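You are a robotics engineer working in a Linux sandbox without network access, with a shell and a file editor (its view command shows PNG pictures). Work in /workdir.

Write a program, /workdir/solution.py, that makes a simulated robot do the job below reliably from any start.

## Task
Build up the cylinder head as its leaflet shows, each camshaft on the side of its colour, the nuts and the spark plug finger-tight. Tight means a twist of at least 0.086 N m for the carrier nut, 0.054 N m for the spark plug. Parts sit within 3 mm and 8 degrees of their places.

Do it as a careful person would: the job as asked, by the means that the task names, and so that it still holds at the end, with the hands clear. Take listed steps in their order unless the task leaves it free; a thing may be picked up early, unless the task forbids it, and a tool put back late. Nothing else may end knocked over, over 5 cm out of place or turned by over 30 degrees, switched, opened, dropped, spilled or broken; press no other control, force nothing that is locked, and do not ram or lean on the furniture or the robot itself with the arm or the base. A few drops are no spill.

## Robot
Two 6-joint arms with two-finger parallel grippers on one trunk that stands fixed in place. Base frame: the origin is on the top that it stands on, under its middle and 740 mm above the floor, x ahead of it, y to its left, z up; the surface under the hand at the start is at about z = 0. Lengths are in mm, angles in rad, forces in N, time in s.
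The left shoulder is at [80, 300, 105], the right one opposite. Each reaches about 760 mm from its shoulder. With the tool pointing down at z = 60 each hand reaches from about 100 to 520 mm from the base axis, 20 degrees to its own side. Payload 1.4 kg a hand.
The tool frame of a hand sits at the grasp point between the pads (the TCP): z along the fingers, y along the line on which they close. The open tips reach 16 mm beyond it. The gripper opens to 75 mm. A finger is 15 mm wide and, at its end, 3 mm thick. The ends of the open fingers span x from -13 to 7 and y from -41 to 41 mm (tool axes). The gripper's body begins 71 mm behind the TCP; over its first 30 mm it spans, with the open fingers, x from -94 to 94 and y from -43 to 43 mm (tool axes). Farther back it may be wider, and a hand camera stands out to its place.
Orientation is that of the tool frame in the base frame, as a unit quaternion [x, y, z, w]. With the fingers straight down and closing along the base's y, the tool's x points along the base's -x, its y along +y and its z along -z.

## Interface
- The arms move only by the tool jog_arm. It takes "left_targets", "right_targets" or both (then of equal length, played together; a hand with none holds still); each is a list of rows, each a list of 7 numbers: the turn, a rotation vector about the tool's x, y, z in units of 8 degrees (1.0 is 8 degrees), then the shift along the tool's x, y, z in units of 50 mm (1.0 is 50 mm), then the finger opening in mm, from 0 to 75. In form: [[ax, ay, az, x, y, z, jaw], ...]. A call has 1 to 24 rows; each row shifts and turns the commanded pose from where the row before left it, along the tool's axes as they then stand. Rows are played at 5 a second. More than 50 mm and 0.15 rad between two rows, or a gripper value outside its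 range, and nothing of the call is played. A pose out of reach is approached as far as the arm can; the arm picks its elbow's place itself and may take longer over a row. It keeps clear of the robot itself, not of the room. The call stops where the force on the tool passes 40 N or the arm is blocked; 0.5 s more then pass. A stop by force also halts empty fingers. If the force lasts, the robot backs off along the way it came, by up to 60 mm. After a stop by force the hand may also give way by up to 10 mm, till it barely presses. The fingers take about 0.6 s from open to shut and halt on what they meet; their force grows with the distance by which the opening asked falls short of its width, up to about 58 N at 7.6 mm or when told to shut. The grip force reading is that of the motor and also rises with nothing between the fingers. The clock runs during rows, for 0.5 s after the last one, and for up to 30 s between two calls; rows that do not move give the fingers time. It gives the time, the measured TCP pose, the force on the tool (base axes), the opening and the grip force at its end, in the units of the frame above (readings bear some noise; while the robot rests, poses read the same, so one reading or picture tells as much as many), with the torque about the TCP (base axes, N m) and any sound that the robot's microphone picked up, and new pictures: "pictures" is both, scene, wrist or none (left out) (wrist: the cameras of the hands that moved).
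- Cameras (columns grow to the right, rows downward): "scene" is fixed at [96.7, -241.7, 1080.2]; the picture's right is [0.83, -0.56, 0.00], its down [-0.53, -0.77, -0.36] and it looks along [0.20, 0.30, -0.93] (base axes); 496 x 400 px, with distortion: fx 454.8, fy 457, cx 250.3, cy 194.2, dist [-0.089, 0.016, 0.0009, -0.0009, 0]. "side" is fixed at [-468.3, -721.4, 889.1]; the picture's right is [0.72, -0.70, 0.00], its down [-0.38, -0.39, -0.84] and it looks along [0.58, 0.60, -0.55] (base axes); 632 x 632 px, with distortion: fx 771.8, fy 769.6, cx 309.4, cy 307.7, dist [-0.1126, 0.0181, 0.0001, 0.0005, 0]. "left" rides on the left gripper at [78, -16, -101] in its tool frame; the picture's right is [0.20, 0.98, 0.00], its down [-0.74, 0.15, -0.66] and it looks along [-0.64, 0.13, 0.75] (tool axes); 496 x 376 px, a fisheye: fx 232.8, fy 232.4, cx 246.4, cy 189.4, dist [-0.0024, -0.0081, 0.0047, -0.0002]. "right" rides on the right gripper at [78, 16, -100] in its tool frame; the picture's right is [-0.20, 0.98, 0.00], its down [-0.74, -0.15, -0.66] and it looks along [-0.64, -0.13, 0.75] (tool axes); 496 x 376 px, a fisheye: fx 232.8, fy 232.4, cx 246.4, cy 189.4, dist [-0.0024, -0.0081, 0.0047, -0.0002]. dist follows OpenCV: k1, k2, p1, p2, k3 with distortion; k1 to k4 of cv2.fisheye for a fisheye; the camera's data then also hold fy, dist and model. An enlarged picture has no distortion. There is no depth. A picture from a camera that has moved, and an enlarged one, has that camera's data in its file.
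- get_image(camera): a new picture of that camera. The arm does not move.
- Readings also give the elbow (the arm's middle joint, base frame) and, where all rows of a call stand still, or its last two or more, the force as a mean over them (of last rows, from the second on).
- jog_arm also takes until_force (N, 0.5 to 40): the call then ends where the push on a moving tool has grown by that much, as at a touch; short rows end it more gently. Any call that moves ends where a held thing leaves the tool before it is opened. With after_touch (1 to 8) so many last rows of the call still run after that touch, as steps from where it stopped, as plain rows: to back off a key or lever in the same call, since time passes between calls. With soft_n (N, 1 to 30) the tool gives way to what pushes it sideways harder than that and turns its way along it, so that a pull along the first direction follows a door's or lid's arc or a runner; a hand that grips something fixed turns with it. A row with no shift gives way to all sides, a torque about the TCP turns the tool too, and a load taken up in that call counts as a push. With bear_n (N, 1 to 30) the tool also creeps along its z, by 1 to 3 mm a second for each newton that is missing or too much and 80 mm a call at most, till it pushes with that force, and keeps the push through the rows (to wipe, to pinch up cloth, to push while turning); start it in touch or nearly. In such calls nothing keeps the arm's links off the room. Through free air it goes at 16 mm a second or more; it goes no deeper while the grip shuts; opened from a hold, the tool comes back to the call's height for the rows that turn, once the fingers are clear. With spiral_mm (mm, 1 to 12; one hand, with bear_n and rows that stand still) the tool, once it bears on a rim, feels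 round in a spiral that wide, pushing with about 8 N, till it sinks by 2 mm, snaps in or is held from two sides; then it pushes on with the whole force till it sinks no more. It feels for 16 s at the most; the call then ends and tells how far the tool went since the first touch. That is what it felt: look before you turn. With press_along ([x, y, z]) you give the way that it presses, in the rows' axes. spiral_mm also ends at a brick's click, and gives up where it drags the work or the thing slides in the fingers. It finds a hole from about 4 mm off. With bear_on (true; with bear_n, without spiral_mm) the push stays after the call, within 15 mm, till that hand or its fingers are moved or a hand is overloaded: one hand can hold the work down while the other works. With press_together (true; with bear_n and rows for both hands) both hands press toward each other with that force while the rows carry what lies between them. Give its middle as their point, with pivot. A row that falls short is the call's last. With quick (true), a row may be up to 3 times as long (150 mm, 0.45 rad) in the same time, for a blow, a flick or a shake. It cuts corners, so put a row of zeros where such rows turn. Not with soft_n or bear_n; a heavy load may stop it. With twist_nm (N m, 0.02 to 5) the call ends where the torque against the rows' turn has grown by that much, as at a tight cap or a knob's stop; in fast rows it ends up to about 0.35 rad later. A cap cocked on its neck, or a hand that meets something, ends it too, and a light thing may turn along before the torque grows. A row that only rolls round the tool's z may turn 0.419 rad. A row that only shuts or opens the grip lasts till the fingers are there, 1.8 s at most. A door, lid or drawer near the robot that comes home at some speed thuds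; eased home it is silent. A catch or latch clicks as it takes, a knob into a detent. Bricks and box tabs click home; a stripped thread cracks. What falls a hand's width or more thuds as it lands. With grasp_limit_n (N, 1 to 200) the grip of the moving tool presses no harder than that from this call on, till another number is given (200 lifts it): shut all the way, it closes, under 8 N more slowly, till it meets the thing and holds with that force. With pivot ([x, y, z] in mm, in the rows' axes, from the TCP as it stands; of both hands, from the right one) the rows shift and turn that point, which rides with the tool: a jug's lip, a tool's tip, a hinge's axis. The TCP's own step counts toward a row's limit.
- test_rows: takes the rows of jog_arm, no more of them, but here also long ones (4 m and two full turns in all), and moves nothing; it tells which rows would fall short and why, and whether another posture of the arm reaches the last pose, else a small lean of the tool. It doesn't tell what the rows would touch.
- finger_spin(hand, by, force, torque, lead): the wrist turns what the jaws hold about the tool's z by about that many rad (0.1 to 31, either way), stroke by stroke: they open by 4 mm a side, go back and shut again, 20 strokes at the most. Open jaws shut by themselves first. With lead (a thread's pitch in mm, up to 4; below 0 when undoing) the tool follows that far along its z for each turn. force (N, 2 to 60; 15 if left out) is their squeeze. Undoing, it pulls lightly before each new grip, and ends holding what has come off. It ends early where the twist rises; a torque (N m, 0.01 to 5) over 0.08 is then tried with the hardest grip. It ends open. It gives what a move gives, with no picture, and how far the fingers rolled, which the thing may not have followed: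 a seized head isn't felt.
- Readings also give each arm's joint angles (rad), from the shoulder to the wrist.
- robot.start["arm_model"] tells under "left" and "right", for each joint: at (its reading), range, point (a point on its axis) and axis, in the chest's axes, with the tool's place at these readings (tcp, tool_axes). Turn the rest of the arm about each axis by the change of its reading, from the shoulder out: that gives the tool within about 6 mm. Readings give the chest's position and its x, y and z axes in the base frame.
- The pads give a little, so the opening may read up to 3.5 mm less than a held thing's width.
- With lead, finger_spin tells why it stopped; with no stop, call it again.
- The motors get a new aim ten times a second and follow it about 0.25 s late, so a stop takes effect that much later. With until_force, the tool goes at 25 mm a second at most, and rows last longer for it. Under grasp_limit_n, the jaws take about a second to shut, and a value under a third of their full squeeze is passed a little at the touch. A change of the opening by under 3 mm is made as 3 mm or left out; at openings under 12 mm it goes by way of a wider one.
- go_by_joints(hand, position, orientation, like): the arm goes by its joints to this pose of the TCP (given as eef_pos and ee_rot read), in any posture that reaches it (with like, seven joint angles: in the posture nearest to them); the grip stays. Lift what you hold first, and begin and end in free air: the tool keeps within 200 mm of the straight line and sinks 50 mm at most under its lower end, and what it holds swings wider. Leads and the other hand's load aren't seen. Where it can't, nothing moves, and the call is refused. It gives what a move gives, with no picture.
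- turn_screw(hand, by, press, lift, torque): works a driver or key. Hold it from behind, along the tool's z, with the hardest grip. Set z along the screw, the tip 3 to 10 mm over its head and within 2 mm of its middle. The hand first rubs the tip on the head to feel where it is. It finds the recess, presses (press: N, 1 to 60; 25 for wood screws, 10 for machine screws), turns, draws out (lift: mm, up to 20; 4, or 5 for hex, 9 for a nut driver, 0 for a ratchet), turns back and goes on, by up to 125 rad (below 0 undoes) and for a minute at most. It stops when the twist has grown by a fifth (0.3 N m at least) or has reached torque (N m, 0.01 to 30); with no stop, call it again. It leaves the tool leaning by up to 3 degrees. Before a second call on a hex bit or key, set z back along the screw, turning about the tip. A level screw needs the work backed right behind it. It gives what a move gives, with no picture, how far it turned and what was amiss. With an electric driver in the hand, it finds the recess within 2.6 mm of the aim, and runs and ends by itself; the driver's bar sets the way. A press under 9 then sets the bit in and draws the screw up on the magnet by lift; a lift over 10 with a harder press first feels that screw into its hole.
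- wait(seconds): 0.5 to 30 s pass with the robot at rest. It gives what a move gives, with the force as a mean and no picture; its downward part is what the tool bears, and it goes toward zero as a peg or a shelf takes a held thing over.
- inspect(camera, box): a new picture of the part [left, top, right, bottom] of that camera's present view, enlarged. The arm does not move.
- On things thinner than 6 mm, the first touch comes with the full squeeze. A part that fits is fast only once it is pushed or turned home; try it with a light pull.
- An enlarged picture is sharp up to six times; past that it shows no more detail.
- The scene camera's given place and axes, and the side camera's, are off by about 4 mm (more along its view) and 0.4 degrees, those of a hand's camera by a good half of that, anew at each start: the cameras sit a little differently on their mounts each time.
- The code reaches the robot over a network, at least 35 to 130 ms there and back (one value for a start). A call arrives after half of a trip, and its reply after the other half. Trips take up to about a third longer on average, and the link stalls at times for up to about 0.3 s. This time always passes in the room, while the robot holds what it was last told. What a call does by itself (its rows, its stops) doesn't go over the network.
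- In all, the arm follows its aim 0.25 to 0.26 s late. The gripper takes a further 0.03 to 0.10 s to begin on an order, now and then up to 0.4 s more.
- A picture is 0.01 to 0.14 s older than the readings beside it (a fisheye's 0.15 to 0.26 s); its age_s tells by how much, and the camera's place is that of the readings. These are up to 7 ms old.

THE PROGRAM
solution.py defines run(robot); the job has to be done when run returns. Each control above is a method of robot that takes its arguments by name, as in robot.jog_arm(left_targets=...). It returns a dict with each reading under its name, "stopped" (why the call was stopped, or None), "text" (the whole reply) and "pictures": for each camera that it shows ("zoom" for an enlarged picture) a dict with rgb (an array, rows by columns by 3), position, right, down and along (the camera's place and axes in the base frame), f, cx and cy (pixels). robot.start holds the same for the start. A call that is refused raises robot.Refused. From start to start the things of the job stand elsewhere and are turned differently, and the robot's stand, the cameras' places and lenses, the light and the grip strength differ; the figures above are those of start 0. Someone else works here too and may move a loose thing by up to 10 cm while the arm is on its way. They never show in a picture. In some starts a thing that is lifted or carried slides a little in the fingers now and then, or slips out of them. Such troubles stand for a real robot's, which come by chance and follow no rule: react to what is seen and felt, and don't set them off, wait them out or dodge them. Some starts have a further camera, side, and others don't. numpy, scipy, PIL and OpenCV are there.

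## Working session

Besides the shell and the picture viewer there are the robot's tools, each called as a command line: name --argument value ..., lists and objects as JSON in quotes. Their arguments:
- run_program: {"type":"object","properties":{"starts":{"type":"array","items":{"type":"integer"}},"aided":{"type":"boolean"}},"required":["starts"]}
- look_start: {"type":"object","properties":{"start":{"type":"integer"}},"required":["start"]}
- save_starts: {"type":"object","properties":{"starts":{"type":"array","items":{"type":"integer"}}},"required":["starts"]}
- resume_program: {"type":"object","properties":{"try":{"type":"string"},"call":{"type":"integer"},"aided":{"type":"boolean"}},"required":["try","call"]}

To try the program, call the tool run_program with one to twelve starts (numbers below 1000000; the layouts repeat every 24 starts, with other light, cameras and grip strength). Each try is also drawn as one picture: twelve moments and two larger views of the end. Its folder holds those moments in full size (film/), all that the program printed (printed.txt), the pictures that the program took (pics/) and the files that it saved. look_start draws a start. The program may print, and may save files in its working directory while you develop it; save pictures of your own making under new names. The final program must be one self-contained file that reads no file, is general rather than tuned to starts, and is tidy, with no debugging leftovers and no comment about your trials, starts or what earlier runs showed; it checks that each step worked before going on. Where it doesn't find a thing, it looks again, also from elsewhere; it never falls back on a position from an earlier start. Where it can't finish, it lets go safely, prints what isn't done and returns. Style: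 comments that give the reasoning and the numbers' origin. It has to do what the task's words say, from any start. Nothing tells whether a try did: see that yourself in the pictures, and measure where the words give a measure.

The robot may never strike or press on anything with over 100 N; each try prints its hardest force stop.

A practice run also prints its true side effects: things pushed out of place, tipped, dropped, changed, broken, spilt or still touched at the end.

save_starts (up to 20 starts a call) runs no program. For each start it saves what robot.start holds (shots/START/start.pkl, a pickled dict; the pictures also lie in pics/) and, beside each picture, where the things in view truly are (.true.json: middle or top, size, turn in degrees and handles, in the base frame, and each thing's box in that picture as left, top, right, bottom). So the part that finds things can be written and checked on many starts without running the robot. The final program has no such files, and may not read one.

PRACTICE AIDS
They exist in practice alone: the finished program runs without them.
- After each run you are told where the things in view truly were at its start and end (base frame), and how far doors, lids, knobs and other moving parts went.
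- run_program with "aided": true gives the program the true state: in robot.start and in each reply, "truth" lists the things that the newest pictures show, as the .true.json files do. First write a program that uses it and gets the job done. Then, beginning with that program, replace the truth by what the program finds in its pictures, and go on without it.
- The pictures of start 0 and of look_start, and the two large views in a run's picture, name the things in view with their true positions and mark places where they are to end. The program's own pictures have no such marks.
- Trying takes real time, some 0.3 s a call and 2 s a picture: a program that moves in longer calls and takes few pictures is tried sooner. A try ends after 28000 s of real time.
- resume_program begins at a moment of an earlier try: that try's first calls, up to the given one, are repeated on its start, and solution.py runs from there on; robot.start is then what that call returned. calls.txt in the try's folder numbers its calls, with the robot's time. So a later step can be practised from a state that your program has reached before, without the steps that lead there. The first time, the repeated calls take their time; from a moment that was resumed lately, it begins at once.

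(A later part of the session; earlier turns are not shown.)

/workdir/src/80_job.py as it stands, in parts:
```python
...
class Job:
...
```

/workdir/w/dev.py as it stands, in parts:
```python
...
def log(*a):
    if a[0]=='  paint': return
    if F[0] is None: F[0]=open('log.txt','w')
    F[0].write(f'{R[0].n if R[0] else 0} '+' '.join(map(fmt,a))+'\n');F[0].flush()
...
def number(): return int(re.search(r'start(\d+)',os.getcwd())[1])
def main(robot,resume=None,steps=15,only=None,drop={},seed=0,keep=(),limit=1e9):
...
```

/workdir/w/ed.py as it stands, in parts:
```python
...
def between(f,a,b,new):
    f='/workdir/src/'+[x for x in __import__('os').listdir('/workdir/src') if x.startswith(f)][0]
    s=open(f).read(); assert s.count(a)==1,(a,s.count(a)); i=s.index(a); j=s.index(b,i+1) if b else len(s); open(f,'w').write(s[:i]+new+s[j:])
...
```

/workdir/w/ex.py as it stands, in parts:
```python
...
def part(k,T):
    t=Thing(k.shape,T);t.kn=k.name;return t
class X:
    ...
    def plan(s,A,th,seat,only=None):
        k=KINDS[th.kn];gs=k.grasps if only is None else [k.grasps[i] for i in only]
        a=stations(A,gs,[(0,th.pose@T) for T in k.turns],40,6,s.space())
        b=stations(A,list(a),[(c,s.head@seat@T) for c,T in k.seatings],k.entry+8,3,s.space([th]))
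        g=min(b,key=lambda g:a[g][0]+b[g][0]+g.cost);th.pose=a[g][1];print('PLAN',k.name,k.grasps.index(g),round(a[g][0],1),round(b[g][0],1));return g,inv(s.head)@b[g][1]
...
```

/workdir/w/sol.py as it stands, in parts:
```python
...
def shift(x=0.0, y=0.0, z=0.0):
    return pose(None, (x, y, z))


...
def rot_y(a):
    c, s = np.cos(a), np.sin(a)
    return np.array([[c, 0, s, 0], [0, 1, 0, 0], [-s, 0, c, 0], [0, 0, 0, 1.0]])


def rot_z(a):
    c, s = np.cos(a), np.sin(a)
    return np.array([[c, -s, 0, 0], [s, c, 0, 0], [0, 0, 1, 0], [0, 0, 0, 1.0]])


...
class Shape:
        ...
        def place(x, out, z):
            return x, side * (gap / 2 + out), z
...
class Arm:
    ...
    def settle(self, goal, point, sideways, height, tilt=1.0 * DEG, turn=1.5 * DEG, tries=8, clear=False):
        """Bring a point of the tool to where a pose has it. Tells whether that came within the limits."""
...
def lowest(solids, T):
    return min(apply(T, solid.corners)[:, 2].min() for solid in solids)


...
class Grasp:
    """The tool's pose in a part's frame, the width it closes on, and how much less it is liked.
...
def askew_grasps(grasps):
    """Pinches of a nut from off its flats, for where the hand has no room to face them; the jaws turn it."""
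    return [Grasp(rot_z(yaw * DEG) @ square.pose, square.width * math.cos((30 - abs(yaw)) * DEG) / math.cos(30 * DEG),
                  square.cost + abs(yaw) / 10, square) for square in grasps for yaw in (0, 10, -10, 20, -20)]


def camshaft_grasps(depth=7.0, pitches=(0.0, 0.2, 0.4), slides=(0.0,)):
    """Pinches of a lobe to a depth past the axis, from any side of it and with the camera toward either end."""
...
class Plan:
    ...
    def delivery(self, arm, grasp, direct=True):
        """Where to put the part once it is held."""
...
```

```bash
cd /workdir; awk '$1>=1147' runs/046_start43/log.txt | grep -v "turn\|loose\|spare\| aim \|  head \| z \| dip " | cut -c1-170 | head -120
```

```text
1147 TROUBLE the nut did not go in
1147  deliver seat 3.35 120.00 -0.02
1149    held 0.56 0.59 11.80 [-0.01 -0.01 -0.07 0.32 -0.01 0.52] | T [-60. -49. 142.] off [-0.5 2.9 -4.5] tilt 22/0
1158 TROUBLE the nut did not go in
1158  deliver seat 3.67 120.00 -0.02
1160    held 0.54 0.55 11.80 [0.02 0.03 0.06 0.08 0.24 0.17] | T [-61. -49. 143.] off [-0.6 3.2 -2.5] tilt 22/1
1170 TROUBLE the nut did not go in
1170  deliver seat 4.01 120.00 -0.02
1172    held 0.56 0.50 11.80 [-0.02 -0.61 -0.12 0.86 -2.13 1.39] | T [-61. -49. 143.] off [-1.1 2.4 -4.5] tilt 23/2
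1181 TROUBLE the nut did not go in
1181  deliver seat 4.09 60.00 -0.10
1183    held 0.49 0.51 11.80 [0.11 -0.2 -0.4 0.37 -0.36 0.6 ] | T [-61. -48. 140.] off [-1.2 3. -4.5] tilt 22/1
1201 TROUBLE the nut did not go in
1201  deliver seat 4.41 60.00 -0.12
1203    held 0.40 0.43 11.80 [-0.02 0.03 -0.05 0.51 0.02 0.82] | T [-60. -47. 140.] off [0.5 2. -3.6] tilt 23/0
1238 TROUBLE the nut did not go in
1238  deliver seat 5.00 60.00 -0.12
1240    held 0.61 0.44 11.80 [0.1 -0.43 0.68 -0.17 9.73 -0.25] | T [-60. -51. 140.] off [1. 2.6 -2. ] tilt 23/10
1274 TROUBLE the nut did not go in
1274  deliver seat 5.01 120.00 -0.05
1276    held 0.76 0.42 11.80 [1.08 0.54 -1.56 2.23 12.37 2.11] | T [-59. -49. 142.] off [2.9 4.5 -1.4] tilt 15/12
1312 TROUBLE the nut did not go in
1312  deliver seat 5.11 120.00 -0.05
1314    held 0.81 0.65 11.80 [0.49 -0. 0.25 0.19 0.68 0.17] | T [-61. -46. 143.] off [-1.8 6.7 0.3] tilt 2/1
1333    unload [-3.4 -8.19 10.95 -6.13 -3.5 -4.3 ] [-0. -1.23 5.32 2.04 -0.23 -2.93]
1335    risen [0.16 -0.48 11.32]
1338    part 0.41 [-12.97 12.91 -6.41] [0.01 0.56 35.06] | T [-61. 52. 122.] off [12.6 79.2 -0.2] tilt 0/3
1344    part 0.34 [1.7 -4.51 -1.12] [-0.15 0.37 -16.07] | T [-61. 52. 122.] off [-2. 96.6 -5.5] tilt 0/3
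1349    part 0.30 [-5.01 3.5 1.08] [-0.04 -0.4 16.16] | T [-61. 52. 122.] off [4.7 88.6 -7.7] tilt 0/3
1349 TROUBLE the nut is not where it was
1358  look left [242. 73. 11.] 36.87
1361  look left [370. 136. 136.] 31.02
1361  faint nut  [491. -173. 6.] 0.42
1364  look left [370. 136. 136.] 11.75
1364  faint nut  [491. -173. 6.] 0.42
1368  look left [437. 24. 11.] 10.63
1368  faint nut  [491. -173. 6.] 0.42
1371  look left [261. 222. 11.] 6.09
1371  faint nut  [491. -173. 6.] 0.42
1374  look left [370. 136. 136.] 5.19
1374  found nut  [155. 257. 6.] 0.64
1382  fetch nut [155. 257. 6.] left grasp 8 0.98 9.12
1385    part 0.29 [1.12 -1.68 -0.19] [0.07 0. 31.51] | T [-213. 120. 7.] off [0.7 -0.1 1.5] tilt 94/0
1385 TROUBLE the nut is not where it was
1389  look left [172. 255. 11.] 51.34
1392  look left [150. 196. 11.] 19.54
1395  look left [269. 278. 11.] 10.76
1398  look left [499. 199. 11.] 4.29
1401  look left [151. 390. 11.] 3.55
1405  look left [170. -143. 10.] 3.46
1424  look left [597. 404. 12.] 1.41
1427  look left [441. 231. 11.] 1.01
1430  look left [584. -36. 11.] 0.91
1433  look left [351. -130. 11.] 0.49
1436  look left [579. -19. 11.] 0.49
1439  look left [569. 367. 12.] 0.46
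1443  look left [150. 96. 11.] 0.40
1462  look left [411. -130. 11.] 0.33
1465  look left [560. -14. 11.] 0.29
1468  look left [430. 297. 11.] 0.26
1471  look left [569. 367. 12.] 0.25
1474  look left [129. 383. 11.] 0.24
1478  look left [311. -130. 11.] 0.22
1481  look left [584. -36. 11.] 0.18
1484  look left [411. -130. 11.] 0.17
1487  look left [597. 404. 12.] 0.16
1490  look left [501. 94. 11.] 0.13
1490  found nut  [497. -176. 6.] 0.41
1490  fetch nut [497. -176. 6.] right grasp 3 10.78 18.25
1498    part 0.00 [-13.61 -21.43 0. ] [0. 0. -24.] | T [61. -52. 122.] off [-51.4 282. 116.2] tilt 0/0
1498 TROUBLE the nut is not where it was
1507  look left [513. -139. 11.] 4.59
1510  look left [411. -118. 11.] 1.29
1513  look left [471. -119. 11.] 0.55
1516  look left [584. -36. 11.] 0.32
1519  look left [331. -130. 11.] 0.28
1522  look left [492. 15. 11.] 0.19
1541  look left [411. -130. 11.] 0.16
1544  look left [450. 316. 11.] 0.13
1547  look left [604. -40. 11.] 0.11
1550  look left [569. 367. 12.] 0.10
1554  look left [411. -130. 11.] 0.09
1557  look left [311. -130. 11.] 0.08
1561  look left [450. 316. 11.] 0.07
1579  look left [560. -14. 11.] 0.07
1582  look left [569. 367. 12.] 0.06
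1585  look left [129. 383. 11.] 0.05
1588  look left [604. -40. 11.] 0.05
1592  look left [470. -104. 11.] 0.05
1595  look left [311. -130. 11.] 0.05
1598  look left [450. 316. 11.] 0.04
1601  look left [597. 404. 12.] 0.04
1604  look left [411. -130. 11.] 0.03
1607  look left [510. 316. 12.] 0.03
1610  look left [600. -24. 11.] 0.03
1629  look left [311. -130. 11.] 0.03
1632  look left [494. 34. 11.] 0.03
1632  found nut  [500. -182. 5.] 0.31
1632  fetch nut [500. -182. 5.] right grasp 3 11.64 19.10
1640    part 0.00 [-13.11 -20.8 -0. ] [0. 0. -24.] | T [61. -52. 122.] off [-55.3 286.8 116.2] tilt 0/0
1640 TROUBLE the nut is not where it was
1649  look left [513. -139. 11.] 2.26
1652  look left [411. -118. 11.] 0.59
1655  look left [551. -143. 11.] 0.27
1658  look left [411. -130. 11.] 0.16
1661  look left [584. -36. 11.] 0.15
1664  look left [508. 15. 11.] 0.08
1683  look left [411. -130. 11.] 0.07
1686  look left [411. -130. 11.] 0.04
1689  look left [560. -14. 11.] 0.04
1692  look left [371. -130. 11.] 0.03
1696  look left [604. -40. 11.] 0.02
1699  look left [597. 404. 12.] 0.02
1702  look left [396. 243. 11.] 0.02
1720  look left [470. -104. 11.] 0.02
1723  look left [311. -130. 11.] 0.02
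1727  look left [129. 383. 11.] 0.02
1730  look left [510. 336. 12.] 0.01
1733  look left [560. -14. 11.] 0.01
1736  look left [148. -168. 10.] 0.01
```

```bash
cd /workdir; for d in runs/0{2[4-9],3*,4*}_*; do [ -f $d/log.txt ] && awk -v d=$(basename $d) '/ fetch /{k=$3} /STOPPED.*left the tool/&&!/injected/{print d,k} /has slipped out/{print d,k,"slipped"}' $d/log.txt; done | sort -k2 | awk '{a[$2 $3]=a[$2 $3]" "$1} END{for(k in a)print k,a[k]}'; awk '$1>=83 && $1<=143' runs/046_start36/log.txt | cut -c1-170 | grep -v loose| head -50
```

```text
nut  038_start21
camshaft  034_start6 035_start13 036_start19 036_start19 036_start6 038_start21 038_start5 038_start6 038_start6 046_start54
carrier  038_start10 040_start13 041_start3 043_start36 046_start36 046_start54 046_start55
83    part 0.92 [-0.05 -0.49 -0.5 ] [0.02 0.1 0. ] | T [38. -19. 73.] off [-0.1 0.1 0.5] tilt 0/0
83   confirm tappet [0.07 0.02 -0.57] 0.03
83 SNAP clock 144 real 249 cpu 38
83 STEP 1 tappet
89  fetch tappet [135. 330. 11.] left grasp 7 1.73 6.10
92    part 0.87 [0.27 -0.13 -0.62] [0.16 0.07 0. ] | T [-233. -51. 11.] off [1.5 0.3 0.4] tilt 0/0
95    part 0.96 [0.15 0.68 -0.14] [0.29 0.06 0. ] | T [-233. -51. 11.] off [1.4 -0.4 -0. ] tilt 0/0
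96 TEXT left hand out of reach, approached as far as the arm can: row 3 (row 3: the arm would meet the robot's body; short by 3.0 mm and 0.0 rad)
97 TEXT left hand out of reach, approached as far as the arm can: row 1 (row 1: the arm would meet the robot's body; short by 7.0 mm and 0.0 rad)
98 TEXT left hand out of reach, approached as far as the arm can: row 1 (row 1: the arm would meet the robot's body; short by 7.0 mm and 0.0 rad)
99 TEXT left hand out of reach, approached as far as the arm can: row 1 (row 1: the arm would meet the robot's body; short by 8.0 mm and 0.0 rad)
100 TEXT left hand out of reach, approached as far as the arm can: row 1 (row 1: the arm would meet the robot's body; short by 7.0 mm and 0.0 rad)
101 TEXT left hand out of reach, approached as far as the arm can: row 1 (row 1: the arm would meet the robot's body; short by 7.0 mm and 0.0 rad)
102 TEXT left hand out of reach, approached as far as the arm can: row 1 (row 1: the arm would meet the robot's body; short by 8.0 mm and 0.0 rad)
103 TEXT left hand out of reach, approached as far as the arm can: row 1 (row 1: the arm would meet the robot's body; short by 7.0 mm and 0.0 rad)
103 TROUBLE the fingers landed on something by the tappet
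106 TEXT left hand out of reach, approached as far as the arm can: row 1 (row 1: the arm would meet the robot's body; short by 6.0 mm and 0.0 rad)
114  fetch tappet [135. 330. 11.] left grasp 7 2.97 7.32
117    part 0.86 [-0.29 -0.66 -0.47] [0.07 -0.05 0. ] | T [-233. -51. 11.] off [1.7 0.3 0.3] tilt 0/1
119    part 0.93 [0.53 0.09 -0.4 ] [0.02 0.01 -0. ] | T [-233. -51. 11.] off [1.1 0.2 0.2] tilt 0/1
136    grasp [0.73 0.3 -0.93] gap 24.80 49.90
137    load [0. 0. 0. 0. 0. 0.]
138    held 0.91 0.40 24.80 [-0.38 0.11 -0.44 0.02 -0.07 0.01] | T [-232. -49. 32.] off [0.7 0.9 -0.3] tilt 0/1
138  deliver seat 3.14 0.00 0.06
141 TEXT left hand out of reach, approached as far as the arm can: row 2 (row 2: the arm would meet the robot's body; short by 20.0 mm and 0.0 rad)
141 TROUBLE the left arm was stopped: out of reach
142 TEXT left hand out of reach, approached as far as the arm can: row 1 (row 1: the arm would meet the robot's body; short by 13.0 mm and 0.017 rad)
143  deliver seat 4.65 0.00 0.06
```

```bash
cd /workdir; awk '$1>=1033' runs/046_start56/log.txt | grep -v loose | cut -c1-150 | awk '$1>=1120' | head -50; awk '$1>=970 && $1<=990' runs/046_start55/log.txt | grep -v loose | cut -c1-150 | head -20
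```

```text
1121     turn 8 4.52 120.00 [0.23 0.4 -0.01] M 0.03 gap 12.00
1125    head 0.73 319 [0.54 -0.32 -0.19]
1126    part 0.83 [0.33 -0.51 0.51] [0.12 -0.1 0.95] | T [-61. -52. 125.] off [-0.3 0.5 -1.1] tilt 0/0
1126   height [0.38 -0.02 4.2 ]
1127     turn 9 4.20 120.00 [-0.21 0.66 -0.87] M 0.09 gap 12.10
1130     turn 10 3.78 120.00 [0.69 0.34 0.78] M 0.05 gap 12.00
1133     turn 11 3.37 120.00 [0.4 0.37 1.05] M 0.13 gap 12.00
1136     turn 12 2.95 120.00 [0.46 0.46 1.23] M 0.08 gap 12.00
1139     turn 13 2.53 120.00 [0.95 -0.41 0.68] M 0.07 gap 12.00
1142    head 0.73 321 [-0.4 0.17 0.11]
1143    part 0.83 [0.1 -0.64 0.43] [0.11 -0.05 1.04] | T [-61. -52. 123.] off [-0.1 0.6 -1. ] tilt 0/0
1143   height [0.16 -0.01 1.99]
1144     turn 14 1.99 120.00 [0.26 0.24 0.85] M 0.10 gap 12.00
1147     turn 15 1.58 120.00 [0.37 0.2 0.22] M 0.09 gap 12.00
1150     turn 16 1.16 120.00 [0.48 0.09 0.46] M 0.09 gap 12.00
1153     turn 17 0.74 15.00 [0.41 0.82 0.88] M 0.23 gap 12.00
1154     turn 17 0.74 30.00 [0.6 0.39 0.79] M 0.40 gap 12.10
1157    head 0.70 462 [0.28 -0.04 0.19]
1158    part 0.89 [0.23 -0.48 1.42] [0.02 -0.08 -25.32] | T [-61. -52. 122.] off [-0.2 0.5 -1.2] tilt 0/0
1158   confirm nut [0.39 -0.28 1.52] 0.08
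1158 TROUBLE the nut did not screw home
1160  tighten left grasp 1 3.03 120.00
1163    head 0.72 379 [-0.7 0.66 -0.23]
1170     turn 0 1.52 120.00 [-0.41 0.18 0.87] M 0.03 gap 13.50
1173     turn 1 1.10 15.00 [0.88 1.86 0.18] M -0.03 gap 12.10
1174     turn 1 1.10 30.00 [1.96 0.93 0.13] M 0.40 gap 12.80
1175     turn 1 1.10 45.00 [2.02 0.58 0.3 ] M 0.29 gap 13.80
1178    head 0.74 445 [-0.42 -0.52 -0.49]
1179    part 0.83 [-0.3 0.06 -0.16] [0. -0. -18.53] | T [-61. -52. 122.] off [0.3 -0.1 -0. ] tilt 0/0
1179   confirm nut [-0.06 0.16 0.29] 0.01
1179 SNAP clock 2293 real 1520 cpu 132
1182 LEAVE True
1182 FINAL {'blue inlet camshaft': (3,), 'red exhaust camshaft': (3,)}
1182 END ok
970    head 0.69 642 [0.49 0.52 0.29]
971    held 0.86 0.88 11.90 [0.06 0.05 -0.1 0.16 -0.12 0.42] | T [-61. 52. 158.] off [0.9 0.3 -0.1] tilt 0/0
978    head 0.14 159 [-0.21 0.59 0.16]
979    head 0.53 645 [0.98 -1.21 0.24]
979 TROUBLE the head is not made out
979  deliver seat 1.81 120.00 0.01
980    head 0.53 647 [0.96 -1.17 0.25]
980 TROUBLE the head is not made out
980  deliver seat 2.03 120.00 -0.03
981    head 0.67 625 [-1.39 -1.45 -0.33]
982    held 0.82 0.83 11.90 [0.16 0.07 -0.01 0.1 -0.5 0.07] | T [-61. 51. 136.] off [1.3 0.3 -0.6] tilt 1/0
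985    head 0.86 186 [0.09 0.2 0.31]
985    aim [0.01 -0.32 0.55] [-0.86 -0.44 0.32]
986     dip 0.40 [-1.67 -0.17 0.14] | T [-61. 52. 129.] off [0.9 -0.1 -0.7] tilt 0/2
987     z -3.10 [-1.23 -0.64 0.25] [1.9, -1.6, 3.8] | T [-61. 52. 129.] off [0.7 0.2 -0.8] tilt 0/1
988    unload [3.94 -9.64 5.81 -6.43 3.18 5.32] [0.56 -7.18 3.49 -1.12 1.18 -1.74]
990    risen [3.86 -2.2 9.47]
```

```bash
cd /workdir; n=$(grep -n "STOPPED.*left the tool" runs/038_start21/log.txt | tail -1 | cut -d: -f1); sed -n "$((n-12)),$((n+22))p" runs/038_start21/log.txt | grep -v "loose\|spare" | cut -c1-190; sed -n '/def nut_shape/,/^def /p;/def dowel_shape/,/^def /p;/def tappet_shape/,/^def /p' src/25_models.py; sed -n '/def hand_shape/,/^def /p' src/*.py; grep -n "^TIP\|^BLADE" src/*.py
```

```text
1423    part 0.87 [-0.42 -0.71 0.48] [0.07 -0.11 2.74] | T [61. 52. 123.] off [0.4 0.7 -1.7] tilt 0/0
1423   height [0.18 -0.27 2.76]
1424     turn 14 2.76 120.00 [-0.93 -2.01 -0.45] M 0.07 gap 11.90
1429     turn 15 2.34 120.00 [-1.05 -3.03 0.47] M 0.11 gap 11.90
1433     turn 16 1.93 120.00 [-0.78 -1.41 -0.41] M 0.09 gap 11.90
1438     turn 17 1.51 120.00 [-0.86 -0.87 1.37] M 0.53 gap 12.40
1441    head 0.61 57 [0.26 -0.12 0.28]
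1442    part 0.92 [-0.39 -1.11 0.75] [-0.08 0.05 8.85] | T [61. 52. 122.] off [0.4 1.1 -1.3] tilt 0/0
1442   confirm nut [-0.57 -0.15 2.57] 0.09
1442 TROUBLE the nut did not screw home
1443  tighten left grasp 2 5.88 120.00
1446    head 0.74 104 [0.89 -0.34 -0.34]
1451 STOPPED stopped in row 16 (left hand): the held thing left the tool; the commanded pose is now the measured one
1451 TROUBLE the left arm was stopped: stopped in row 16 (left hand): the held thing left the tool; the commanded pose is now the measured one
1455  tighten left grasp 2 6.23 120.00
1458    head 0.80 97 [-0.62 -1.12 0.52]
1463     turn 0 2.57 120.00 [-1.52 -4.13 1.5 ] M 0.56 gap 12.30
1466    head 0.41 65 [-0.58 -0.69 0.15]
1467    head 0.79 115 [1.22 -0.73 0.28]
1468    part 0.86 [-1.45 -2.2 -0.55] [-0.11 -0.1 7.71] | T [61. 52. 122.] off [1.4 2.2 -1.1] tilt 0/0
1468   confirm nut [-1.8 -0.41 2.97] 0.15
1468 TROUBLE the nut did not screw home
1469  tighten left grasp 2 6.62 120.00
1472    head 0.74 106 [0.61 -0.26 0.43]
1480     turn 0 2.97 120.00 [-0.87 -2.84 -0.62] M 0.49 gap 12.30
1483    head 0.76 51 [0.2 0.42 -0.13]
1484    part 0.90 [-0.13 0.6 -1.6 ] [-0. 0.02 7.1 ] | T [61. 52. 122.] off [0.1 -0.6 -0.5] tilt 0/0
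1484   confirm nut [-0.02 -0.03 0.5 ] 0.02
1484 SNAP clock 2840 real 1823 cpu 234
1484 STEP 14 nut
1485  fetch nut [78. -108. 6.] left grasp 1 1.38 4.48
1489    part 0.91 [-0.11 -0.42 4.23] [-0.2 -0.16 5.04] | T [-286. -179. 6.] off [0.5 1. -2.6] tilt 0/0
1491    part 0.91 [0.3 -0.96 0.46] [-0.13 -0.23 0.8 ] | T [-286. -179. 6.] off [0.2 1.9 1.2] tilt 0/1
1495    grasp [0.34 -0.19 0.75] gap 11.90 55.90
1496    load [0. 0. 0. 0. 0. 0.]
def tappet_shape(spacing):
    """Origin under the open end."""
    s = Shape(spacing)
    s.cylinder(np.eye(4), 13.0, 0, 21.4)
    s.arc(shift(z=22), 12.5)
    return s


def dowel_shape(spacing):
def dowel_shape(spacing):
    s = Shape(spacing)
    s.cylinder(np.eye(4), 5.0, 1.0, 22.8)
    for z in (0, 24):
        s.arc(shift(z=z), 3.8)
    s.prism(np.eye(4), 3.7, 0, 24)
    return s


def nut_shape(spacing, chamfers=True):
def nut_shape(spacing, chamfers=True):
    """Origin under the flange, two corners of the hexagon on x. Without chamfers, one rim stands for each."""
    s = Shape(spacing)
    s.arc(shift(z=11), 4.85)
    if not chamfers:
        s.cylinder(np.eye(4), 8.1, 0, 1.6)
        s.extrusion(np.eye(4), polygon(7.4, 6), 1.6, 10.4)
        return s
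    for radius, z in ((8.3, 0.3), (8.15, 1.5), (7.7, 2.0), (4.23, 10.4)):
        s.arc(shift(z=z), radius)
    s.prism(np.eye(4), 8.2, 0, 1.5, 16)
    s.extrusion(np.eye(4), polygon(7.5, 6), 2.3, 10.4)
    top = [(x, y, 11) for x, y in polygon(6.8, 6)]
    s.line(*top, top[0])
    return s


def plug_shape(spacing):
def hand_shape(gap):
    """The gripper at an opening, in its tool frame."""
    s = Shape(1.5)
    for side in SIGNS:
        def place(x, out, z):
            return x, side * (gap / 2 + out), z
        for rows in zip(BLADE, BLADE[1:]):
            s.solids.append(Solid([place(x, out, z) for z, back, thick in rows
                                   for x in (back, BLADE_FRONT) for out in (0, thick)]))
        s.line(place(6.7, 2.13, 14.8), place(6.7, 6.5, -8.2))
        s.line(place(6.7, 9.15, -17.2), place(6.7, 18.95, -39.2))
        s.line(place(-5, 0, TIP_Z), place(5, 0, TIP_Z))
        s.line(place(-6.7, 0, 14.8), place(-25.3, 0, -9.2))
    s.box((-96, -44, -101), (10, 44, -60))
    s.box((-80, -36, -260), (-8, 36, -101))
    return s


@lru_cache(maxsize=None)
def camera_solid(name):
src/25_models.py:175:TIP_Z, BLADE_FRONT = 15.5, 6.6
src/25_models.py:176:TIPS = np.array([0, 0, TIP_Z])
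src/25_models.py:177:BLADE = ((TIP_Z, -6.5, 2.4), (-10, -28.5, 6.9), (-31, -52, 15.5), (-46, -82, 22), (-62, -94, 23))
```

```bash
cd /workdir; awk '$1>=1312 && $1<=1336' runs/046_start43/log.txt | cut -c1-170; cat runs/04[36]*/log.txt | awk '/ fetch /{k=$3} / z /{l=$0} /unload/&&(k=="nut"||k=="spark"){split(l,a,/[\[\]]/);n=split(a[2],b," ");print k,b[3]}' | sort -k2 -n | awk '{printf "%s:%s ",$1,$2}' | cut -c1-260; echo; cat runs/04[36]*/log.txt | awk '/ fetch /{k=$3} /grasp \[/&&k=="nut"{print $(NF-1)}' | sort -n | uniq -c | tr '\n' ' '; ls runs/046_start43/dbg | grep -E "^11[23]"
```

```text
1312 TROUBLE the nut did not go in
1312  deliver seat 5.11 120.00 -0.05
1313    head 0.77 384 [0.24 -1.33 -0.09]
1314    loose 0.81 0.87 [2.24 -0.07 -0.24 -0.11 3.77 0.98]
1314    held 0.81 0.65 11.80 [0.49 -0. 0.25 0.19 0.68 0.17] | T [-61. -46. 143.] off [-1.8 6.7 0.3] tilt 2/1
1326    head 0.57 23 [0.29 0.05 -0.15]
1326    aim [0.89 -0.38 -0.27] [-0.26 -0.3 -0.27]
1328    head 0.72 18 [0.1 -0.02 -0.48]
1328    aim [-0.13 0.03 0.57] [-0.05 -0.01 -0.15]
1329     dip 0.40 [-0.43 0.27 4.67] | T [-63. -45. 135.] off [-1.5 6. 0.7] tilt 2/0
1330     z -3.10 [1.38 2.82 5.14] [1.5, 0.9, 2.6] | T [-61. -43. 135.] off [-1.1 5.6 0.3] tilt 2/2
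1331     z -6.60 [4.61 5.24 2.39] [-1.9, -0.1, 2.6] | T [-59. -40. 132.] off [-2.3 6.3 0. ] tilt 2/3
1332     z -10.10 [-0.59 5. -4.4 ] [-0.9, 0.3, 0.8] | T [-63. -41. 126.] off [-1.2 5.5 0.8] tilt 2/2
1333    unload [-3.4 -8.19 10.95 -6.13 -3.5 -4.3 ] [-0. -1.23 5.32 2.04 -0.23 -2.93]
1335    risen [0.16 -0.48 11.32]
1336    head 0.22 377 [0.91 -0.71 -0.89]
nut:-4.4 spark:-1.47 spark:-1.26 spark:-1.15 spark:-1.03 nut:-0.96 nut:-0.81 nut:-0.78 nut:-0.74 nut:-0.72 nut:-0.7 spark:-0.67 spark:-0.62 spark:-0.61 spark:-0.59 nut:-0.57 nut:-0.56 spark:-0.56 nut:-0.55 spark:-0.53 nut:-0.52 nut:-0.49 nut:-0.41 nut:-0.38 nu

     19 11.80      35 11.90      19 12.00      13 12.10       9 12.20       1 13.30       3 13.60 1120_head.jpg
1121_held.jpg
1126_head.jpg
1132_head.jpg
1133_held.jpg
```

```bash
cd /workdir; sed -n '1,75p' src/30_view.py; sed -n '/^def search/,/^def /p' src/30_view.py; ls runs/046_start43/pics | grep -E "^(11[1-4])" 
```

```text
# ---------------------------------------------------------------------------
# Pictures, and fitting shapes to their edges.
# ---------------------------------------------------------------------------
NARROWING = (2, 1.5, 1, 0.6, 0.4, 0.3)            # a fit's reaches (mm), down to about a pixel of a close look


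def camera_pose(picture):
    axes = np.array([picture["right"], picture["down"], picture["along"]], float).T
    u, _, vt = np.linalg.svd(axes)
    return pose(u @ vt, picture["position"])


class View:
    """An enlarged picture (a pinhole view) and the best known pose of its camera."""
    DIRECTIONS = 12

    def __init__(self, picture, camera, screens=()):
        self.rgb = np.asarray(picture["rgb"])
        self.f = float(picture["f"])
        self.centre = np.array([picture["cx"], picture["cy"]], float)
        self.size = np.array(self.rgb.shape[1::-1])
        self.camera = camera
        self.screens = list(screens)          # (shape, pose) of what may stand in the way
        # The root evens out the contrast of edges in shadow and in light.
        tone = cv2.GaussianBlur(np.sqrt(self.rgb.astype(np.float32) * 255), (0, 0), 0.7)
        self.gx = cv2.Scharr(tone, cv2.CV_32F, 1, 0, scale=1 / 32)
        self.gy = cv2.Scharr(tone, cv2.CV_32F, 0, 1, scale=1 / 32)
        self._maps = {}

    def masked(self, shrink, wanted, height=PLATE_TOP + 4):
        """A smaller view without screens, which has edges only where a level is wanted and not hidden."""
        size = self.size // shrink
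        cx, cy = (self.centre + 0.5) / shrink - 0.5
        rgb = cv2.resize(self.rgb[:shrink * size[1], :shrink * size[0]], size, interpolation=cv2.INTER_AREA)
        view = View({"rgb": rgb, "f": self.f / shrink, "cx": cx, "cy": cy}, self.camera)
        pixels = np.stack(np.meshgrid(*[(np.arange(64) + 0.5) * n / 64 for n in size]), axis=-1)
        points = view.on_plane(pixels.reshape(-1, 2), height)
        shown = (self.unhidden(points) & wanted(points)).reshape(64, 64).astype(np.uint8)
        view.mask = cv2.resize(cv2.dilate(shown, np.ones((3, 3))), size, interpolation=cv2.INTER_NEAREST)
        view.gx, view.gy = view.gx * view.mask[..., None], view.gy * view.mask[..., None]
        return view

    def project(self, points):
        local = apply(inv(self.camera), points)
        return self.centre + self.f * local[..., :2] / np.maximum(local[..., 2:], 1e-3)

    def inside(self, pixels, margin=2):
        return ((pixels >= margin) & (pixels <= self.size - 1 - margin)).all(axis=-1)

    def ray(self, pixels):
        xy = (np.asarray(pixels, float) - self.centre) / self.f
        return unit(np.concatenate([xy, np.ones_like(xy[..., :1])], axis=-1)) @ self.camera[:3, :3].T

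    def on_plane(self, pixels, z):
        eye, ray = self.camera[:3, 3], self.ray(pixels)
        return eye + ray * (z - eye[2]) / np.minimum(ray[..., 2:], -1e-3)

    def scale(self, point):
        """Pixels to the millimetre at a point, or at several."""
        return self.f / np.maximum(apply(inv(self.camera), point)[..., 2], 1e-3)

    def colours(self, points, measure):
        """A measure of the colour at each of some points; 0 outside the picture."""
        pixels = self.project(np.reshape(points, (1, -1, 3))).astype(np.float32)
        return measure(cv2.remap(self.rgb, pixels, None, cv2.INTER_LINEAR)[0])

    def unhidden(self, points):
        return unhidden(self.screens, self.camera[:3, 3], points)

    def outline(self, shape, T):
        """A shape's visible edge samples: own points, pixels, and normals in the picture."""
        points, tangents = shape.edges(apply(inv(T), self.camera[:3, 3]))
        world = apply(T, points)
        pixels = self.project(world)
def search(view, shape, guesses, reach, covariance, anchor, level=True, keep=4):
    """Find a shape within reach (mm) of one of some poses: some (support, pose), the best first.

    The outline is slid over the picture and the best few places are fitted. With level the
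    shape slides at its height, else square to the line of sight. anchor is its middle.
    """
    found, eye = [], view.camera[:3, 3]
    for T in guesses:
        middle = apply(T, anchor)
        scale = view.scale(middle)
        spread = int(np.clip(round(0.6 * scale), 1, 4))
        for value, offset in peaks(view.slide(shape, T, int(reach * scale) + 1, spread), keep, 2 * spread + 1):
            pixel = view.project(middle) + offset
            moved = view.on_plane(pixel, middle[2]) if level else eye + view.ray(pixel) * norm(middle - eye)
            found.append((value, shift(*(moved - middle)) @ T, max(1.0, 2.5 / scale)))
    fits = [fit(view, shape, T, covariance(T), wide * np.array(NARROWING))
            for _, T, wide in sorted(found, key=lambda f: -f[0])[:keep]]
    return sorted(((view.support(shape, T)[0], T) for T in fits), key=lambda f: -f[0])


def raw_pixels(lens, local):
1124_zoom.json
1124_zoom.png
1125_zoom.json
1125_zoom.png
112_zoom.json
112_zoom.png
```

View /workdir/runs/046_start43/dbg/1133_held.jpg

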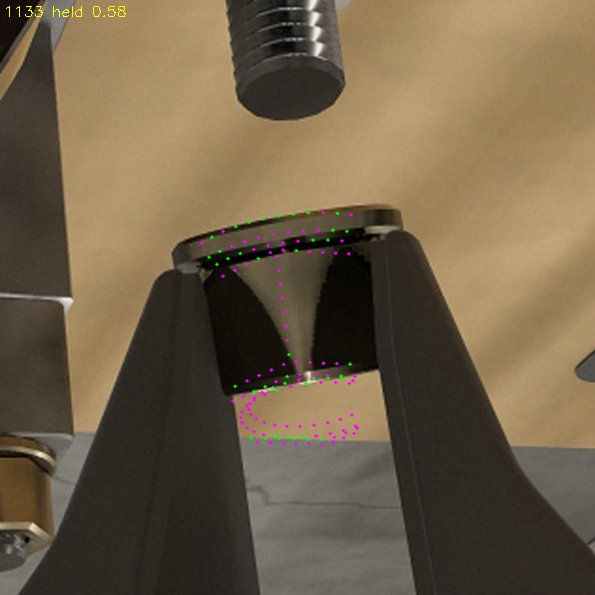

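```bash
cd /workdir/w; ./E <<'EOF'
between('55','''def askew_grasps''','''def camshaft_grasps(''','''def corner_grasps(grasps):
    """Pinches of a nut by its corners, for where the hand has no room to face two flats."""
    return [Grasp(rot_z(yaw * DEG) @ flat.pose, 14.8, flat.cost + abs(yaw) / 10)
            for flat in grasps for yaw in (0, 10, -10, 20, -20, 30)]


''')
sub('55','askew_grasps(NUT','corner_grasps(NUT')
sub('80','''        width = grasp.closed.width
        least, most = (2 * LOBE_BASE, width + 2.5) if kind is CAMSHAFT else (width, width + 0.7)
''','''        least, most = (2 * LOBE_BASE, grasp.width + 2.5) if kind is CAMSHAFT else (grasp.width, grasp.width + 0.7)
''')
sub('80','''        station = plan.delivery(arm, Grasp(inv(arm.hold), arm.gap + 1.5), direct=part.misses < 5)
''','''        # A nut that is held by its corners (by its flats the gap reads 12 mm) would tip as it met the stud.
        steady = part.misses < 5 and not (kind is NUT and arm.gap > 12.7)
        station = plan.delivery(arm, Grasp(inv(arm.hold), arm.gap + 1.5), steady)
''')
sub('80','''        if (arm.pose @ arm.hold - place)[2, 3] > kind.drop:
''','''        # A nut that gets well below the thread's start has gone down beside the stud.
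        if not (-2.8 if kind is NUT else -np.inf) < (arm.pose @ arm.hold - place)[2, 3] < kind.drop:
''')
sub('70','''            if room > 0.8 and lowest(solids, T) > 1.5:
''','''            if room > 0.8 and lowest(solids, T) > floor:
''')
sub('70','''        best = np.inf, 0
        for slack''','''        # If a small part has slid up in the fingers, they meet the table first, and it drops the rest of the way.
        best, floor = (np.inf, 0), 1.5 if self.taking or self.kind.long else -3.0
        for slack''')
sub('75','''    tipped = [pads @ rot_y(a * DEG) @ inv(pads) @ expected for a in (0, -5, 5)]
''','''    # A small part that was pushed against the rim of its seat may have tipped a long way.
    tips = (0, -5, 5) + (-14, 14, -24, 24) * (arm.part.misses > 0 and not kind.long)
    tipped = [pads @ rot_y(a * DEG) @ inv(pads) @ expected for a in tips]
''')
EOF
cat > ../solution.py <<'EOF'
import sys; sys.path.insert(0,'/workdir/w')
import dev,sol,numpy as np
aim=sol.Job.aim
rng=np.random.default_rng(dev.number());count={}
def aim2(self,place):
    aim(self,place);arm=self.arm;key=dev._D.get('step')
    count[key]=count.get(key,0)+1
    if count[key]<=(2,3,6)[(dev.number()+key)%3]:
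        a=rng.uniform(0,6.28);d=rng.uniform(2.2,4.5)*np.array([np.cos(a),np.sin(a),0]);dev.log('OFFSET',d)
        arm.bias=sol.shift(*d)@arm.bias
        arm.settle(place@sol.inv(arm.hold),arm.hold[:3,3],0.7,1.2,0.03,0.04,4)
def tighten(self,part,seat):
    part.tight=True
sol.Job.aim=aim2;sol.Job.tighten=tighten
def run(robot): dev.main(robot,only=(0,4,5,6,7,8,9,10,14,13),steps=0,keep=('held',))
EOF
sed -n '/def check_hold/,/def approach/p' ../src/80_job.py | head -5; grep -n "def lower" -A14 ../src/80_job.py | tail -3
```

```text
    def check_hold(self, fresh=False):
        """Make sure that the part is in the fingers, and measure how; it may have slid."""
        arm = self.arm
        if arm.gap >= 4:
            support, hold, as_was = locate_held(arm)
394-
395-    def let_go(self, opening):
396-        arm, part = self.arm, self.arm.part
```

run_program --starts '[43,58,59,60,61,62]' --aided true

```text
start 43: the program ran to its end; ended at 1329 s after 889 calls; force stops 0; side effects: none; picture: runs/047_start43/film.png
truly, at the start (base frame, mm): blue inlet camshaft middle [501.0, 315.0, 34.0], turned -100.0 degrees; red exhaust camshaft middle [418.0, 329.0, 34.0], turned -100.0 degrees; bucket tappet middle [296.0, 349.0, 11.0], turned 22.0 degrees; bucket tappet middle [297.0, 277.0, 11.0], turned -111.0 degrees; bucket tappet middle [143.0, 234.0, 11.0], turned 122.0 degrees; bucket tappet middle [514.0, 155.0, 11.0], turned 176.0 degrees; dowel pin middle [226.0, 218.0, 12.0], turned 6.0 degrees; cam carrier middle [241.0, 23.0, 9.0], turned 61.0 degrees; dowel pin middle [596.0, -104.0, 12.0], turned -17.0 degrees; cam carrier middle [316.0, -72.0, 9.0], turned -115.0 degrees; carrier nut middle [410.0, -26.0, 6.0], turned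 134.0 degrees; carrier nut middle [202.0, 182.0, 6.0], turned 24.0 degrees; carrier nut middle [438.0, -122.0, 6.0], turned -73.0 degrees; carrier nut middle [485.0, 80.0, 6.0], turned 117.0 degrees; spark plug middle [511.0, -59.0, 48.0], turned -90.0 degrees; double sliding gear middle [370.0, -330.0, 29.0], turned -90.0 degrees
truly, at the end (base frame, mm): blue inlet camshaft middle [402.0, 138.0, 98.0], turned -90.0 degrees; red exhaust camshaft middle [326.0, 137.0, 98.0], turned -90.0 degrees; bucket tappet middle [296.0, 349.0, 11.0], turned 22.0 degrees; bucket tappet middle [297.0, 277.0, 11.0], turned -111.0 degrees; bucket tappet middle [143.0, 234.0, 11.0], turned 122.0 degrees; bucket tappet middle [403.0, 111.0, 73.0], turned 146.0 degrees; dowel pin middle [365.0, 78.0, 99.0], turned 127.0 degrees; cam carrier middle [365.0, 77.0, 107.0], turned 90.0 degrees; dowel pin middle [365.0, 182.0, 99.0], turned -2.0 degrees; cam carrier middle [365.0, 181.0, 107.0], turned -90.0 degrees; carrier nut middle [426.0, 182.0, 129.0], turned 47.0 degrees; carrier nut middle [304.0, 78.0, 129.0], turned 30.0 degrees; carrier nut middle [438.0, -122.0, 6.0], turned -73.0 degrees; carrier nut middle [205.0, 51.0, 6.0], turned 167.0 degrees; spark plug middle [365.0, 130.0, 104.0], turned -167.0 degrees; camshaft rest middle [458.0, 314.0, 16.0], turned -100.0 degrees
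END ok 10 calls 889 real 911 cpu 195

start 58: the program ran to its end; ended at 1014 s after 637 calls; force stops 0; side effects: none; picture: runs/047_start58/film.png
truly, at the start (base frame, mm): blue inlet camshaft middle [466.0, 593.0, 34.0], turned -83.0 degrees; red exhaust camshaft middle [238.0, 290.0, 18.0], turned 94.0 degrees; bucket tappet middle [287.0, 535.0, 11.0], turned -47.0 degrees; bucket tappet middle [264.0, 592.0, 11.0], turned -84.0 degrees; bucket tappet middle [218.0, 656.0, 11.0], turned -81.0 degrees; bucket tappet middle [201.0, 451.0, 11.0], turned 170.0 degrees; dowel pin middle [381.0, 155.0, 12.0], turned 125.0 degrees; cam carrier middle [114.0, 456.0, 9.0], turned 34.0 degrees; dowel pin middle [416.0, 127.0, 12.0], turned 113.0 degrees; cam carrier middle [172.0, 169.0, 9.0], turned -7.0 degrees; carrier nut middle [514.0, 382.0, 6.0], turned -135.0 degrees; carrier nut middle [488.0, 459.0, 6.0], turned -153.0 degrees; carrier nut middle [294.0, 163.0, 6.0], turned -38.0 degrees; carrier nut middle [442.0, 180.0, 6.0], turned -39.0 degrees; spark plug middle [490.0, 202.0, 48.0], turned -91.0 degrees; gearbox mainshaft middle [365.0, -200.0, 104.0], turned -90.0 degrees
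truly, at the end (base frame, mm): blue inlet camshaft middle [402.0, 388.0, 98.0], turned -90.0 degrees; red exhaust camshaft middle [326.0, 387.0, 98.0], turned -90.0 degrees; bucket tappet middle [403.0, 360.0, 73.0], turned -62.0 degrees; bucket tappet middle [264.0, 592.0, 11.0], turned -84.0 degrees; bucket tappet middle [218.0, 656.0, 11.0], turned -81.0 degrees; bucket tappet middle [201.0, 451.0, 11.0], turned 170.0 degrees; dowel pin middle [365.0, 328.0, 99.0], turned -159.0 degrees; cam carrier middle [365.0, 431.0, 107.0], turned -90.0 degrees; dowel pin middle [365.0, 432.0, 99.0], turned 84.0 degrees; cam carrier middle [365.0, 328.0, 107.0], turned 90.0 degrees; carrier nut middle [514.0, 382.0, 6.0], turned -135.0 degrees; carrier nut middle [426.0, 432.0, 129.0], turned 73.0 degrees; carrier nut middle [304.0, 328.0, 129.0], turned -45.0 degrees; carrier nut middle [442.0, 180.0, 6.0], turned -39.0 degrees; spark plug middle [365.0, 380.0, 104.0], turned -122.0 degrees; camshaft rest middle [425.0, 580.0, 16.0], turned -83.0 degrees
END ok 10 calls 637 real 769 cpu 214

start 59: the program ran to its end; ended at 1162 s after 796 calls; force stops 0; side effects: none; picture: runs/047_start59/film.png
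truly, at the start (base frame, mm): blue inlet camshaft middle [457.0, 310.0, 34.0], turned -88.0 degrees; red exhaust camshaft middle [373.0, 307.0, 34.0], turned -88.0 degrees; bucket tappet middle [275.0, 223.0, 11.0], turned 75.0 degrees; bucket tappet middle [384.0, -64.0, 11.0], turned 23.0 degrees; bucket tappet middle [157.0, 254.0, 11.0], turned -13.0 degrees; bucket tappet middle [195.0, 0.0, 11.0], turned -1.0 degrees; dowel pin middle [207.0, -81.0, 12.0], turned 60.0 degrees; cam carrier middle [285.0, -121.0, 9.0], turned -96.0 degrees; dowel pin middle [489.0, 71.0, 12.0], turned -125.0 degrees; cam carrier middle [152.0, 98.0, 9.0], turned 145.0 degrees; carrier nut middle [253.0, -28.0, 6.0], turned -61.0 degrees; carrier nut middle [511.0, -193.0, 6.0], turned 24.0 degrees; carrier nut middle [375.0, -188.0, 6.0], turned 84.0 degrees; carrier nut middle [391.0, -137.0, 6.0], turned -137.0 degrees; spark plug middle [458.0, -114.0, 48.0], turned -82.0 degrees; camshaft rest middle [415.0, 300.0, 16.0], turned -88.0 degrees
truly, at the end (base frame, mm): blue inlet camshaft middle [403.0, 88.0, 98.0], turned -90.0 degrees; red exhaust camshaft middle [326.0, 87.0, 98.0], turned -90.0 degrees; bucket tappet middle [275.0, 223.0, 11.0], turned 75.0 degrees; bucket tappet middle [404.0, 61.0, 73.0], turned -67.0 degrees; bucket tappet middle [157.0, 254.0, 11.0], turned -13.0 degrees; bucket tappet middle [195.0, 0.0, 11.0], turned -1.0 degrees; dowel pin middle [365.0, 132.0, 99.0], turned 15.0 degrees; cam carrier middle [365.0, 28.0, 107.0], turned -90.0 degrees; dowel pin middle [365.0, 28.0, 99.0], turned -79.0 degrees; cam carrier middle [365.0, 132.0, 107.0], turned -90.0 degrees; carrier nut middle [304.0, 28.0, 129.0], turned -59.0 degrees; carrier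 nut middle [511.0, -193.0, 6.0], turned 24.0 degrees; carrier nut middle [375.0, -188.0, 6.0], turned 84.0 degrees; carrier nut middle [426.0, 132.0, 129.0], turned -164.0 degrees; spark plug middle [365.0, 80.0, 104.0], turned -163.0 degrees; camshaft rest middle [415.0, 300.0, 16.0], turned -88.0 degrees
END ok 10 calls 796 real 796 cpu 157

start 60: the program ran to its end; ended at 1359 s after 878 calls; force stops 0; side effects: none; picture: runs/047_start60/film.png
truly, at the start (base frame, mm): blue inlet camshaft middle [483.0, 610.0, 34.0], turned -91.0 degrees; red exhaust camshaft middle [399.0, 611.0, 34.0], turned -91.0 degrees; bucket tappet middle [125.0, 532.0, 11.0], turned 146.0 degrees; bucket tappet middle [502.0, 411.0, 11.0], turned 85.0 degrees; bucket tappet middle [83.0, 592.0, 11.0], turned -175.0 degrees; bucket tappet middle [132.0, 329.0, 11.0], turned -2.0 degrees; dowel pin middle [270.0, 177.0, 12.0], turned 102.0 degrees; cam carrier middle [345.0, 244.0, 9.0], turned -80.0 degrees; dowel pin middle [486.0, 308.0, 12.0], turned -15.0 degrees; cam carrier middle [211.0, 435.0, 9.0], turned -178.0 degrees; carrier nut middle [230.0, 295.0, 6.0], turned 154.0 degrees; carrier nut middle [453.0, 229.0, 6.0], turned 103.0 degrees; carrier nut middle [206.0, 245.0, 6.0], turned 41.0 degrees; carrier nut middle [521.0, 306.0, 6.0], turned -176.0 degrees; spark plug middle [429.0, 108.0, 48.0], turned -95.0 degrees; gearbox mainshaft middle [365.0, -200.0, 104.0], turned -90.0 degrees
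truly, at the end (base frame, mm): blue inlet camshaft middle [403.0, 389.0, 98.0], turned -90.0 degrees; red exhaust camshaft middle [326.0, 389.0, 98.0], turned -90.0 degrees; bucket tappet middle [125.0, 532.0, 11.0], turned 146.0 degrees; bucket tappet middle [403.0, 361.0, 73.0], turned 161.0 degrees; bucket tappet middle [83.0, 592.0, 11.0], turned -175.0 degrees; bucket tappet middle [132.0, 329.0, 11.0], turned -2.0 degrees; dowel pin middle [365.0, 432.0, 99.0], turned 42.0 degrees; cam carrier middle [365.0, 329.0, 107.0], turned -90.0 degrees; dowel pin middle [365.0, 328.0, 99.0], turned 30.0 degrees; cam carrier middle [365.0, 432.0, 107.0], turned 90.0 degrees; carrier nut middle [304.0, 328.0, 129.0], turned -165.0 degrees; carrier nut middle [453.0, 229.0, 6.0], turned 103.0 degrees; carrier nut middle [206.0, 245.0, 6.0], turned 41.0 degrees; carrier nut middle [426.0, 432.0, 129.0], turned 135.0 degrees; spark plug middle [365.0, 380.0, 104.0], turned -135.0 degrees; camshaft rest middle [441.0, 602.0, 16.0], turned -91.0 degrees
END ok 10 calls 878 real 890 cpu 171

start 61: the program ran to its end; ended at 2079 s after 1332 calls; force stops 0; side effects: none; picture: runs/047_start61/film.png
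truly, at the start (base frame, mm): blue inlet camshaft middle [464.0, 295.0, 34.0], turned -101.0 degrees; red exhaust camshaft middle [223.0, 330.0, 18.0], turned 102.0 degrees; bucket tappet middle [528.0, 168.0, 11.0], turned -43.0 degrees; bucket tappet middle [254.0, 253.0, 11.0], turned 73.0 degrees; bucket tappet middle [240.0, 157.0, 11.0], turned 52.0 degrees; bucket tappet middle [258.0, 38.0, 11.0], turned 101.0 degrees; dowel pin middle [478.0, 193.0, 12.0], turned 120.0 degrees; cam carrier middle [215.0, 17.0, 9.0], turned 2.0 degrees; dowel pin middle [377.0, 185.0, 12.0], turned 150.0 degrees; cam carrier middle [267.0, -124.0, 9.0], turned 118.0 degrees; carrier nut middle [520.0, 1.0, 6.0], turned 147.0 degrees; carrier nut middle [297.0, 215.0, 6.0], turned -35.0 degrees; carrier nut middle [510.0, 73.0, 6.0], turned -112.0 degrees; carrier nut middle [192.0, 219.0, 6.0], turned -53.0 degrees; spark plug middle [391.0, -181.0, 48.0], turned -97.0 degrees; large golden gear middle [377.0, -285.0, 19.0], turned -90.0 degrees
truly, at the end (base frame, mm): blue inlet camshaft middle [404.0, 88.0, 98.0], turned -90.0 degrees; red exhaust camshaft middle [326.0, 89.0, 98.0], turned -90.0 degrees; bucket tappet middle [403.0, 61.0, 73.0], turned -73.0 degrees; bucket tappet middle [254.0, 253.0, 11.0], turned 73.0 degrees; bucket tappet middle [240.0, 157.0, 11.0], turned 52.0 degrees; bucket tappet middle [308.0, 342.0, 11.0], turned 10.0 degrees; dowel pin middle [365.0, 132.0, 99.0], turned 90.0 degrees; cam carrier middle [365.0, 27.0, 107.0], turned 90.0 degrees; dowel pin middle [365.0, 28.0, 99.0], turned -120.0 degrees; cam carrier middle [365.0, 132.0, 107.0], turned -90.0 degrees; carrier nut middle [551.0, 41.0, 8.0], turned 165.0 degrees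; carrier nut middle [304.0, 28.0, 129.0], turned -164.0 degrees; carrier nut middle [548.0, 132.0, 6.0], turned -11.0 degrees; carrier nut middle [426.0, 132.0, 129.0], turned -148.0 degrees; spark plug middle [365.0, 80.0, 104.0], turned -146.0 degrees; camshaft rest middle [424.0, 294.0, 16.0], turned -101.0 degrees
END ok 10 calls 1332 real 1253 cpu 301

start 62: the program ran to its end; ended at 1508 s after 948 calls; force stops 0; side effects: none; picture: runs/047_start62/film.png
truly, at the start (base frame, mm): blue inlet camshaft middle [479.0, 290.0, 34.0], turned -85.0 degrees; red exhaust camshaft middle [215.0, 167.0, 18.0], turned -160.0 degrees; bucket tappet middle [257.0, 341.0, 11.0], turned 47.0 degrees; bucket tappet middle [524.0, 80.0, 11.0], turned 171.0 degrees; bucket tappet middle [316.0, 299.0, 11.0], turned -76.0 degrees; bucket tappet middle [262.0, 251.0, 11.0], turned 137.0 degrees; dowel pin middle [494.0, 169.0, 12.0], turned -53.0 degrees; cam carrier middle [165.0, 33.0, 9.0], turned 86.0 degrees; dowel pin middle [258.0, -92.0, 12.0], turned 146.0 degrees; cam carrier middle [462.0, -210.0, 9.0], turned 98.0 degrees; carrier nut middle [158.0, -195.0, 6.0], turned -52.0 degrees; carrier nut middle [327.0, -57.0, 6.0], turned -141.0 degrees; carrier nut middle [306.0, -98.0, 6.0], turned 168.0 degrees; carrier nut middle [375.0, -43.0, 6.0], turned 114.0 degrees; spark plug middle [450.0, -131.0, 48.0], turned -110.0 degrees; large golden gear middle [377.0, -285.0, 19.0], turned -90.0 degrees
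truly, at the end (base frame, mm): blue inlet camshaft middle [403.0, 88.0, 98.0], turned -90.0 degrees; red exhaust camshaft middle [328.0, 87.0, 98.0], turned -90.0 degrees; bucket tappet middle [257.0, 341.0, 11.0], turned 47.0 degrees; bucket tappet middle [403.0, 61.0, 73.0], turned 141.0 degrees; bucket tappet middle [316.0, 299.0, 11.0], turned -76.0 degrees; bucket tappet middle [262.0, 251.0, 11.0], turned 137.0 degrees; dowel pin middle [365.0, 132.0, 99.0], turned -53.0 degrees; cam carrier middle [365.0, 29.0, 107.0], turned 90.0 degrees; dowel pin middle [365.0, 28.0, 99.0], turned 145.0 degrees; cam carrier middle [365.0, 132.0, 107.0], turned -90.0 degrees; carrier nut middle [158.0, -195.0, 6.0], turned -52.0 degrees; carrier nut middle [304.0, 28.0, 129.0], turned 135.0 degrees; carrier nut middle [306.0, -98.0, 6.0], turned 168.0 degrees; carrier nut middle [426.0, 132.0, 129.0], turned 31.0 degrees; spark plug middle [365.0, 80.0, 104.0], turned -151.0 degrees; camshaft rest middle [441.0, 278.0, 16.0], turned -85.0 degrees
END ok 10 calls 948 real 1030 cpu 274
```

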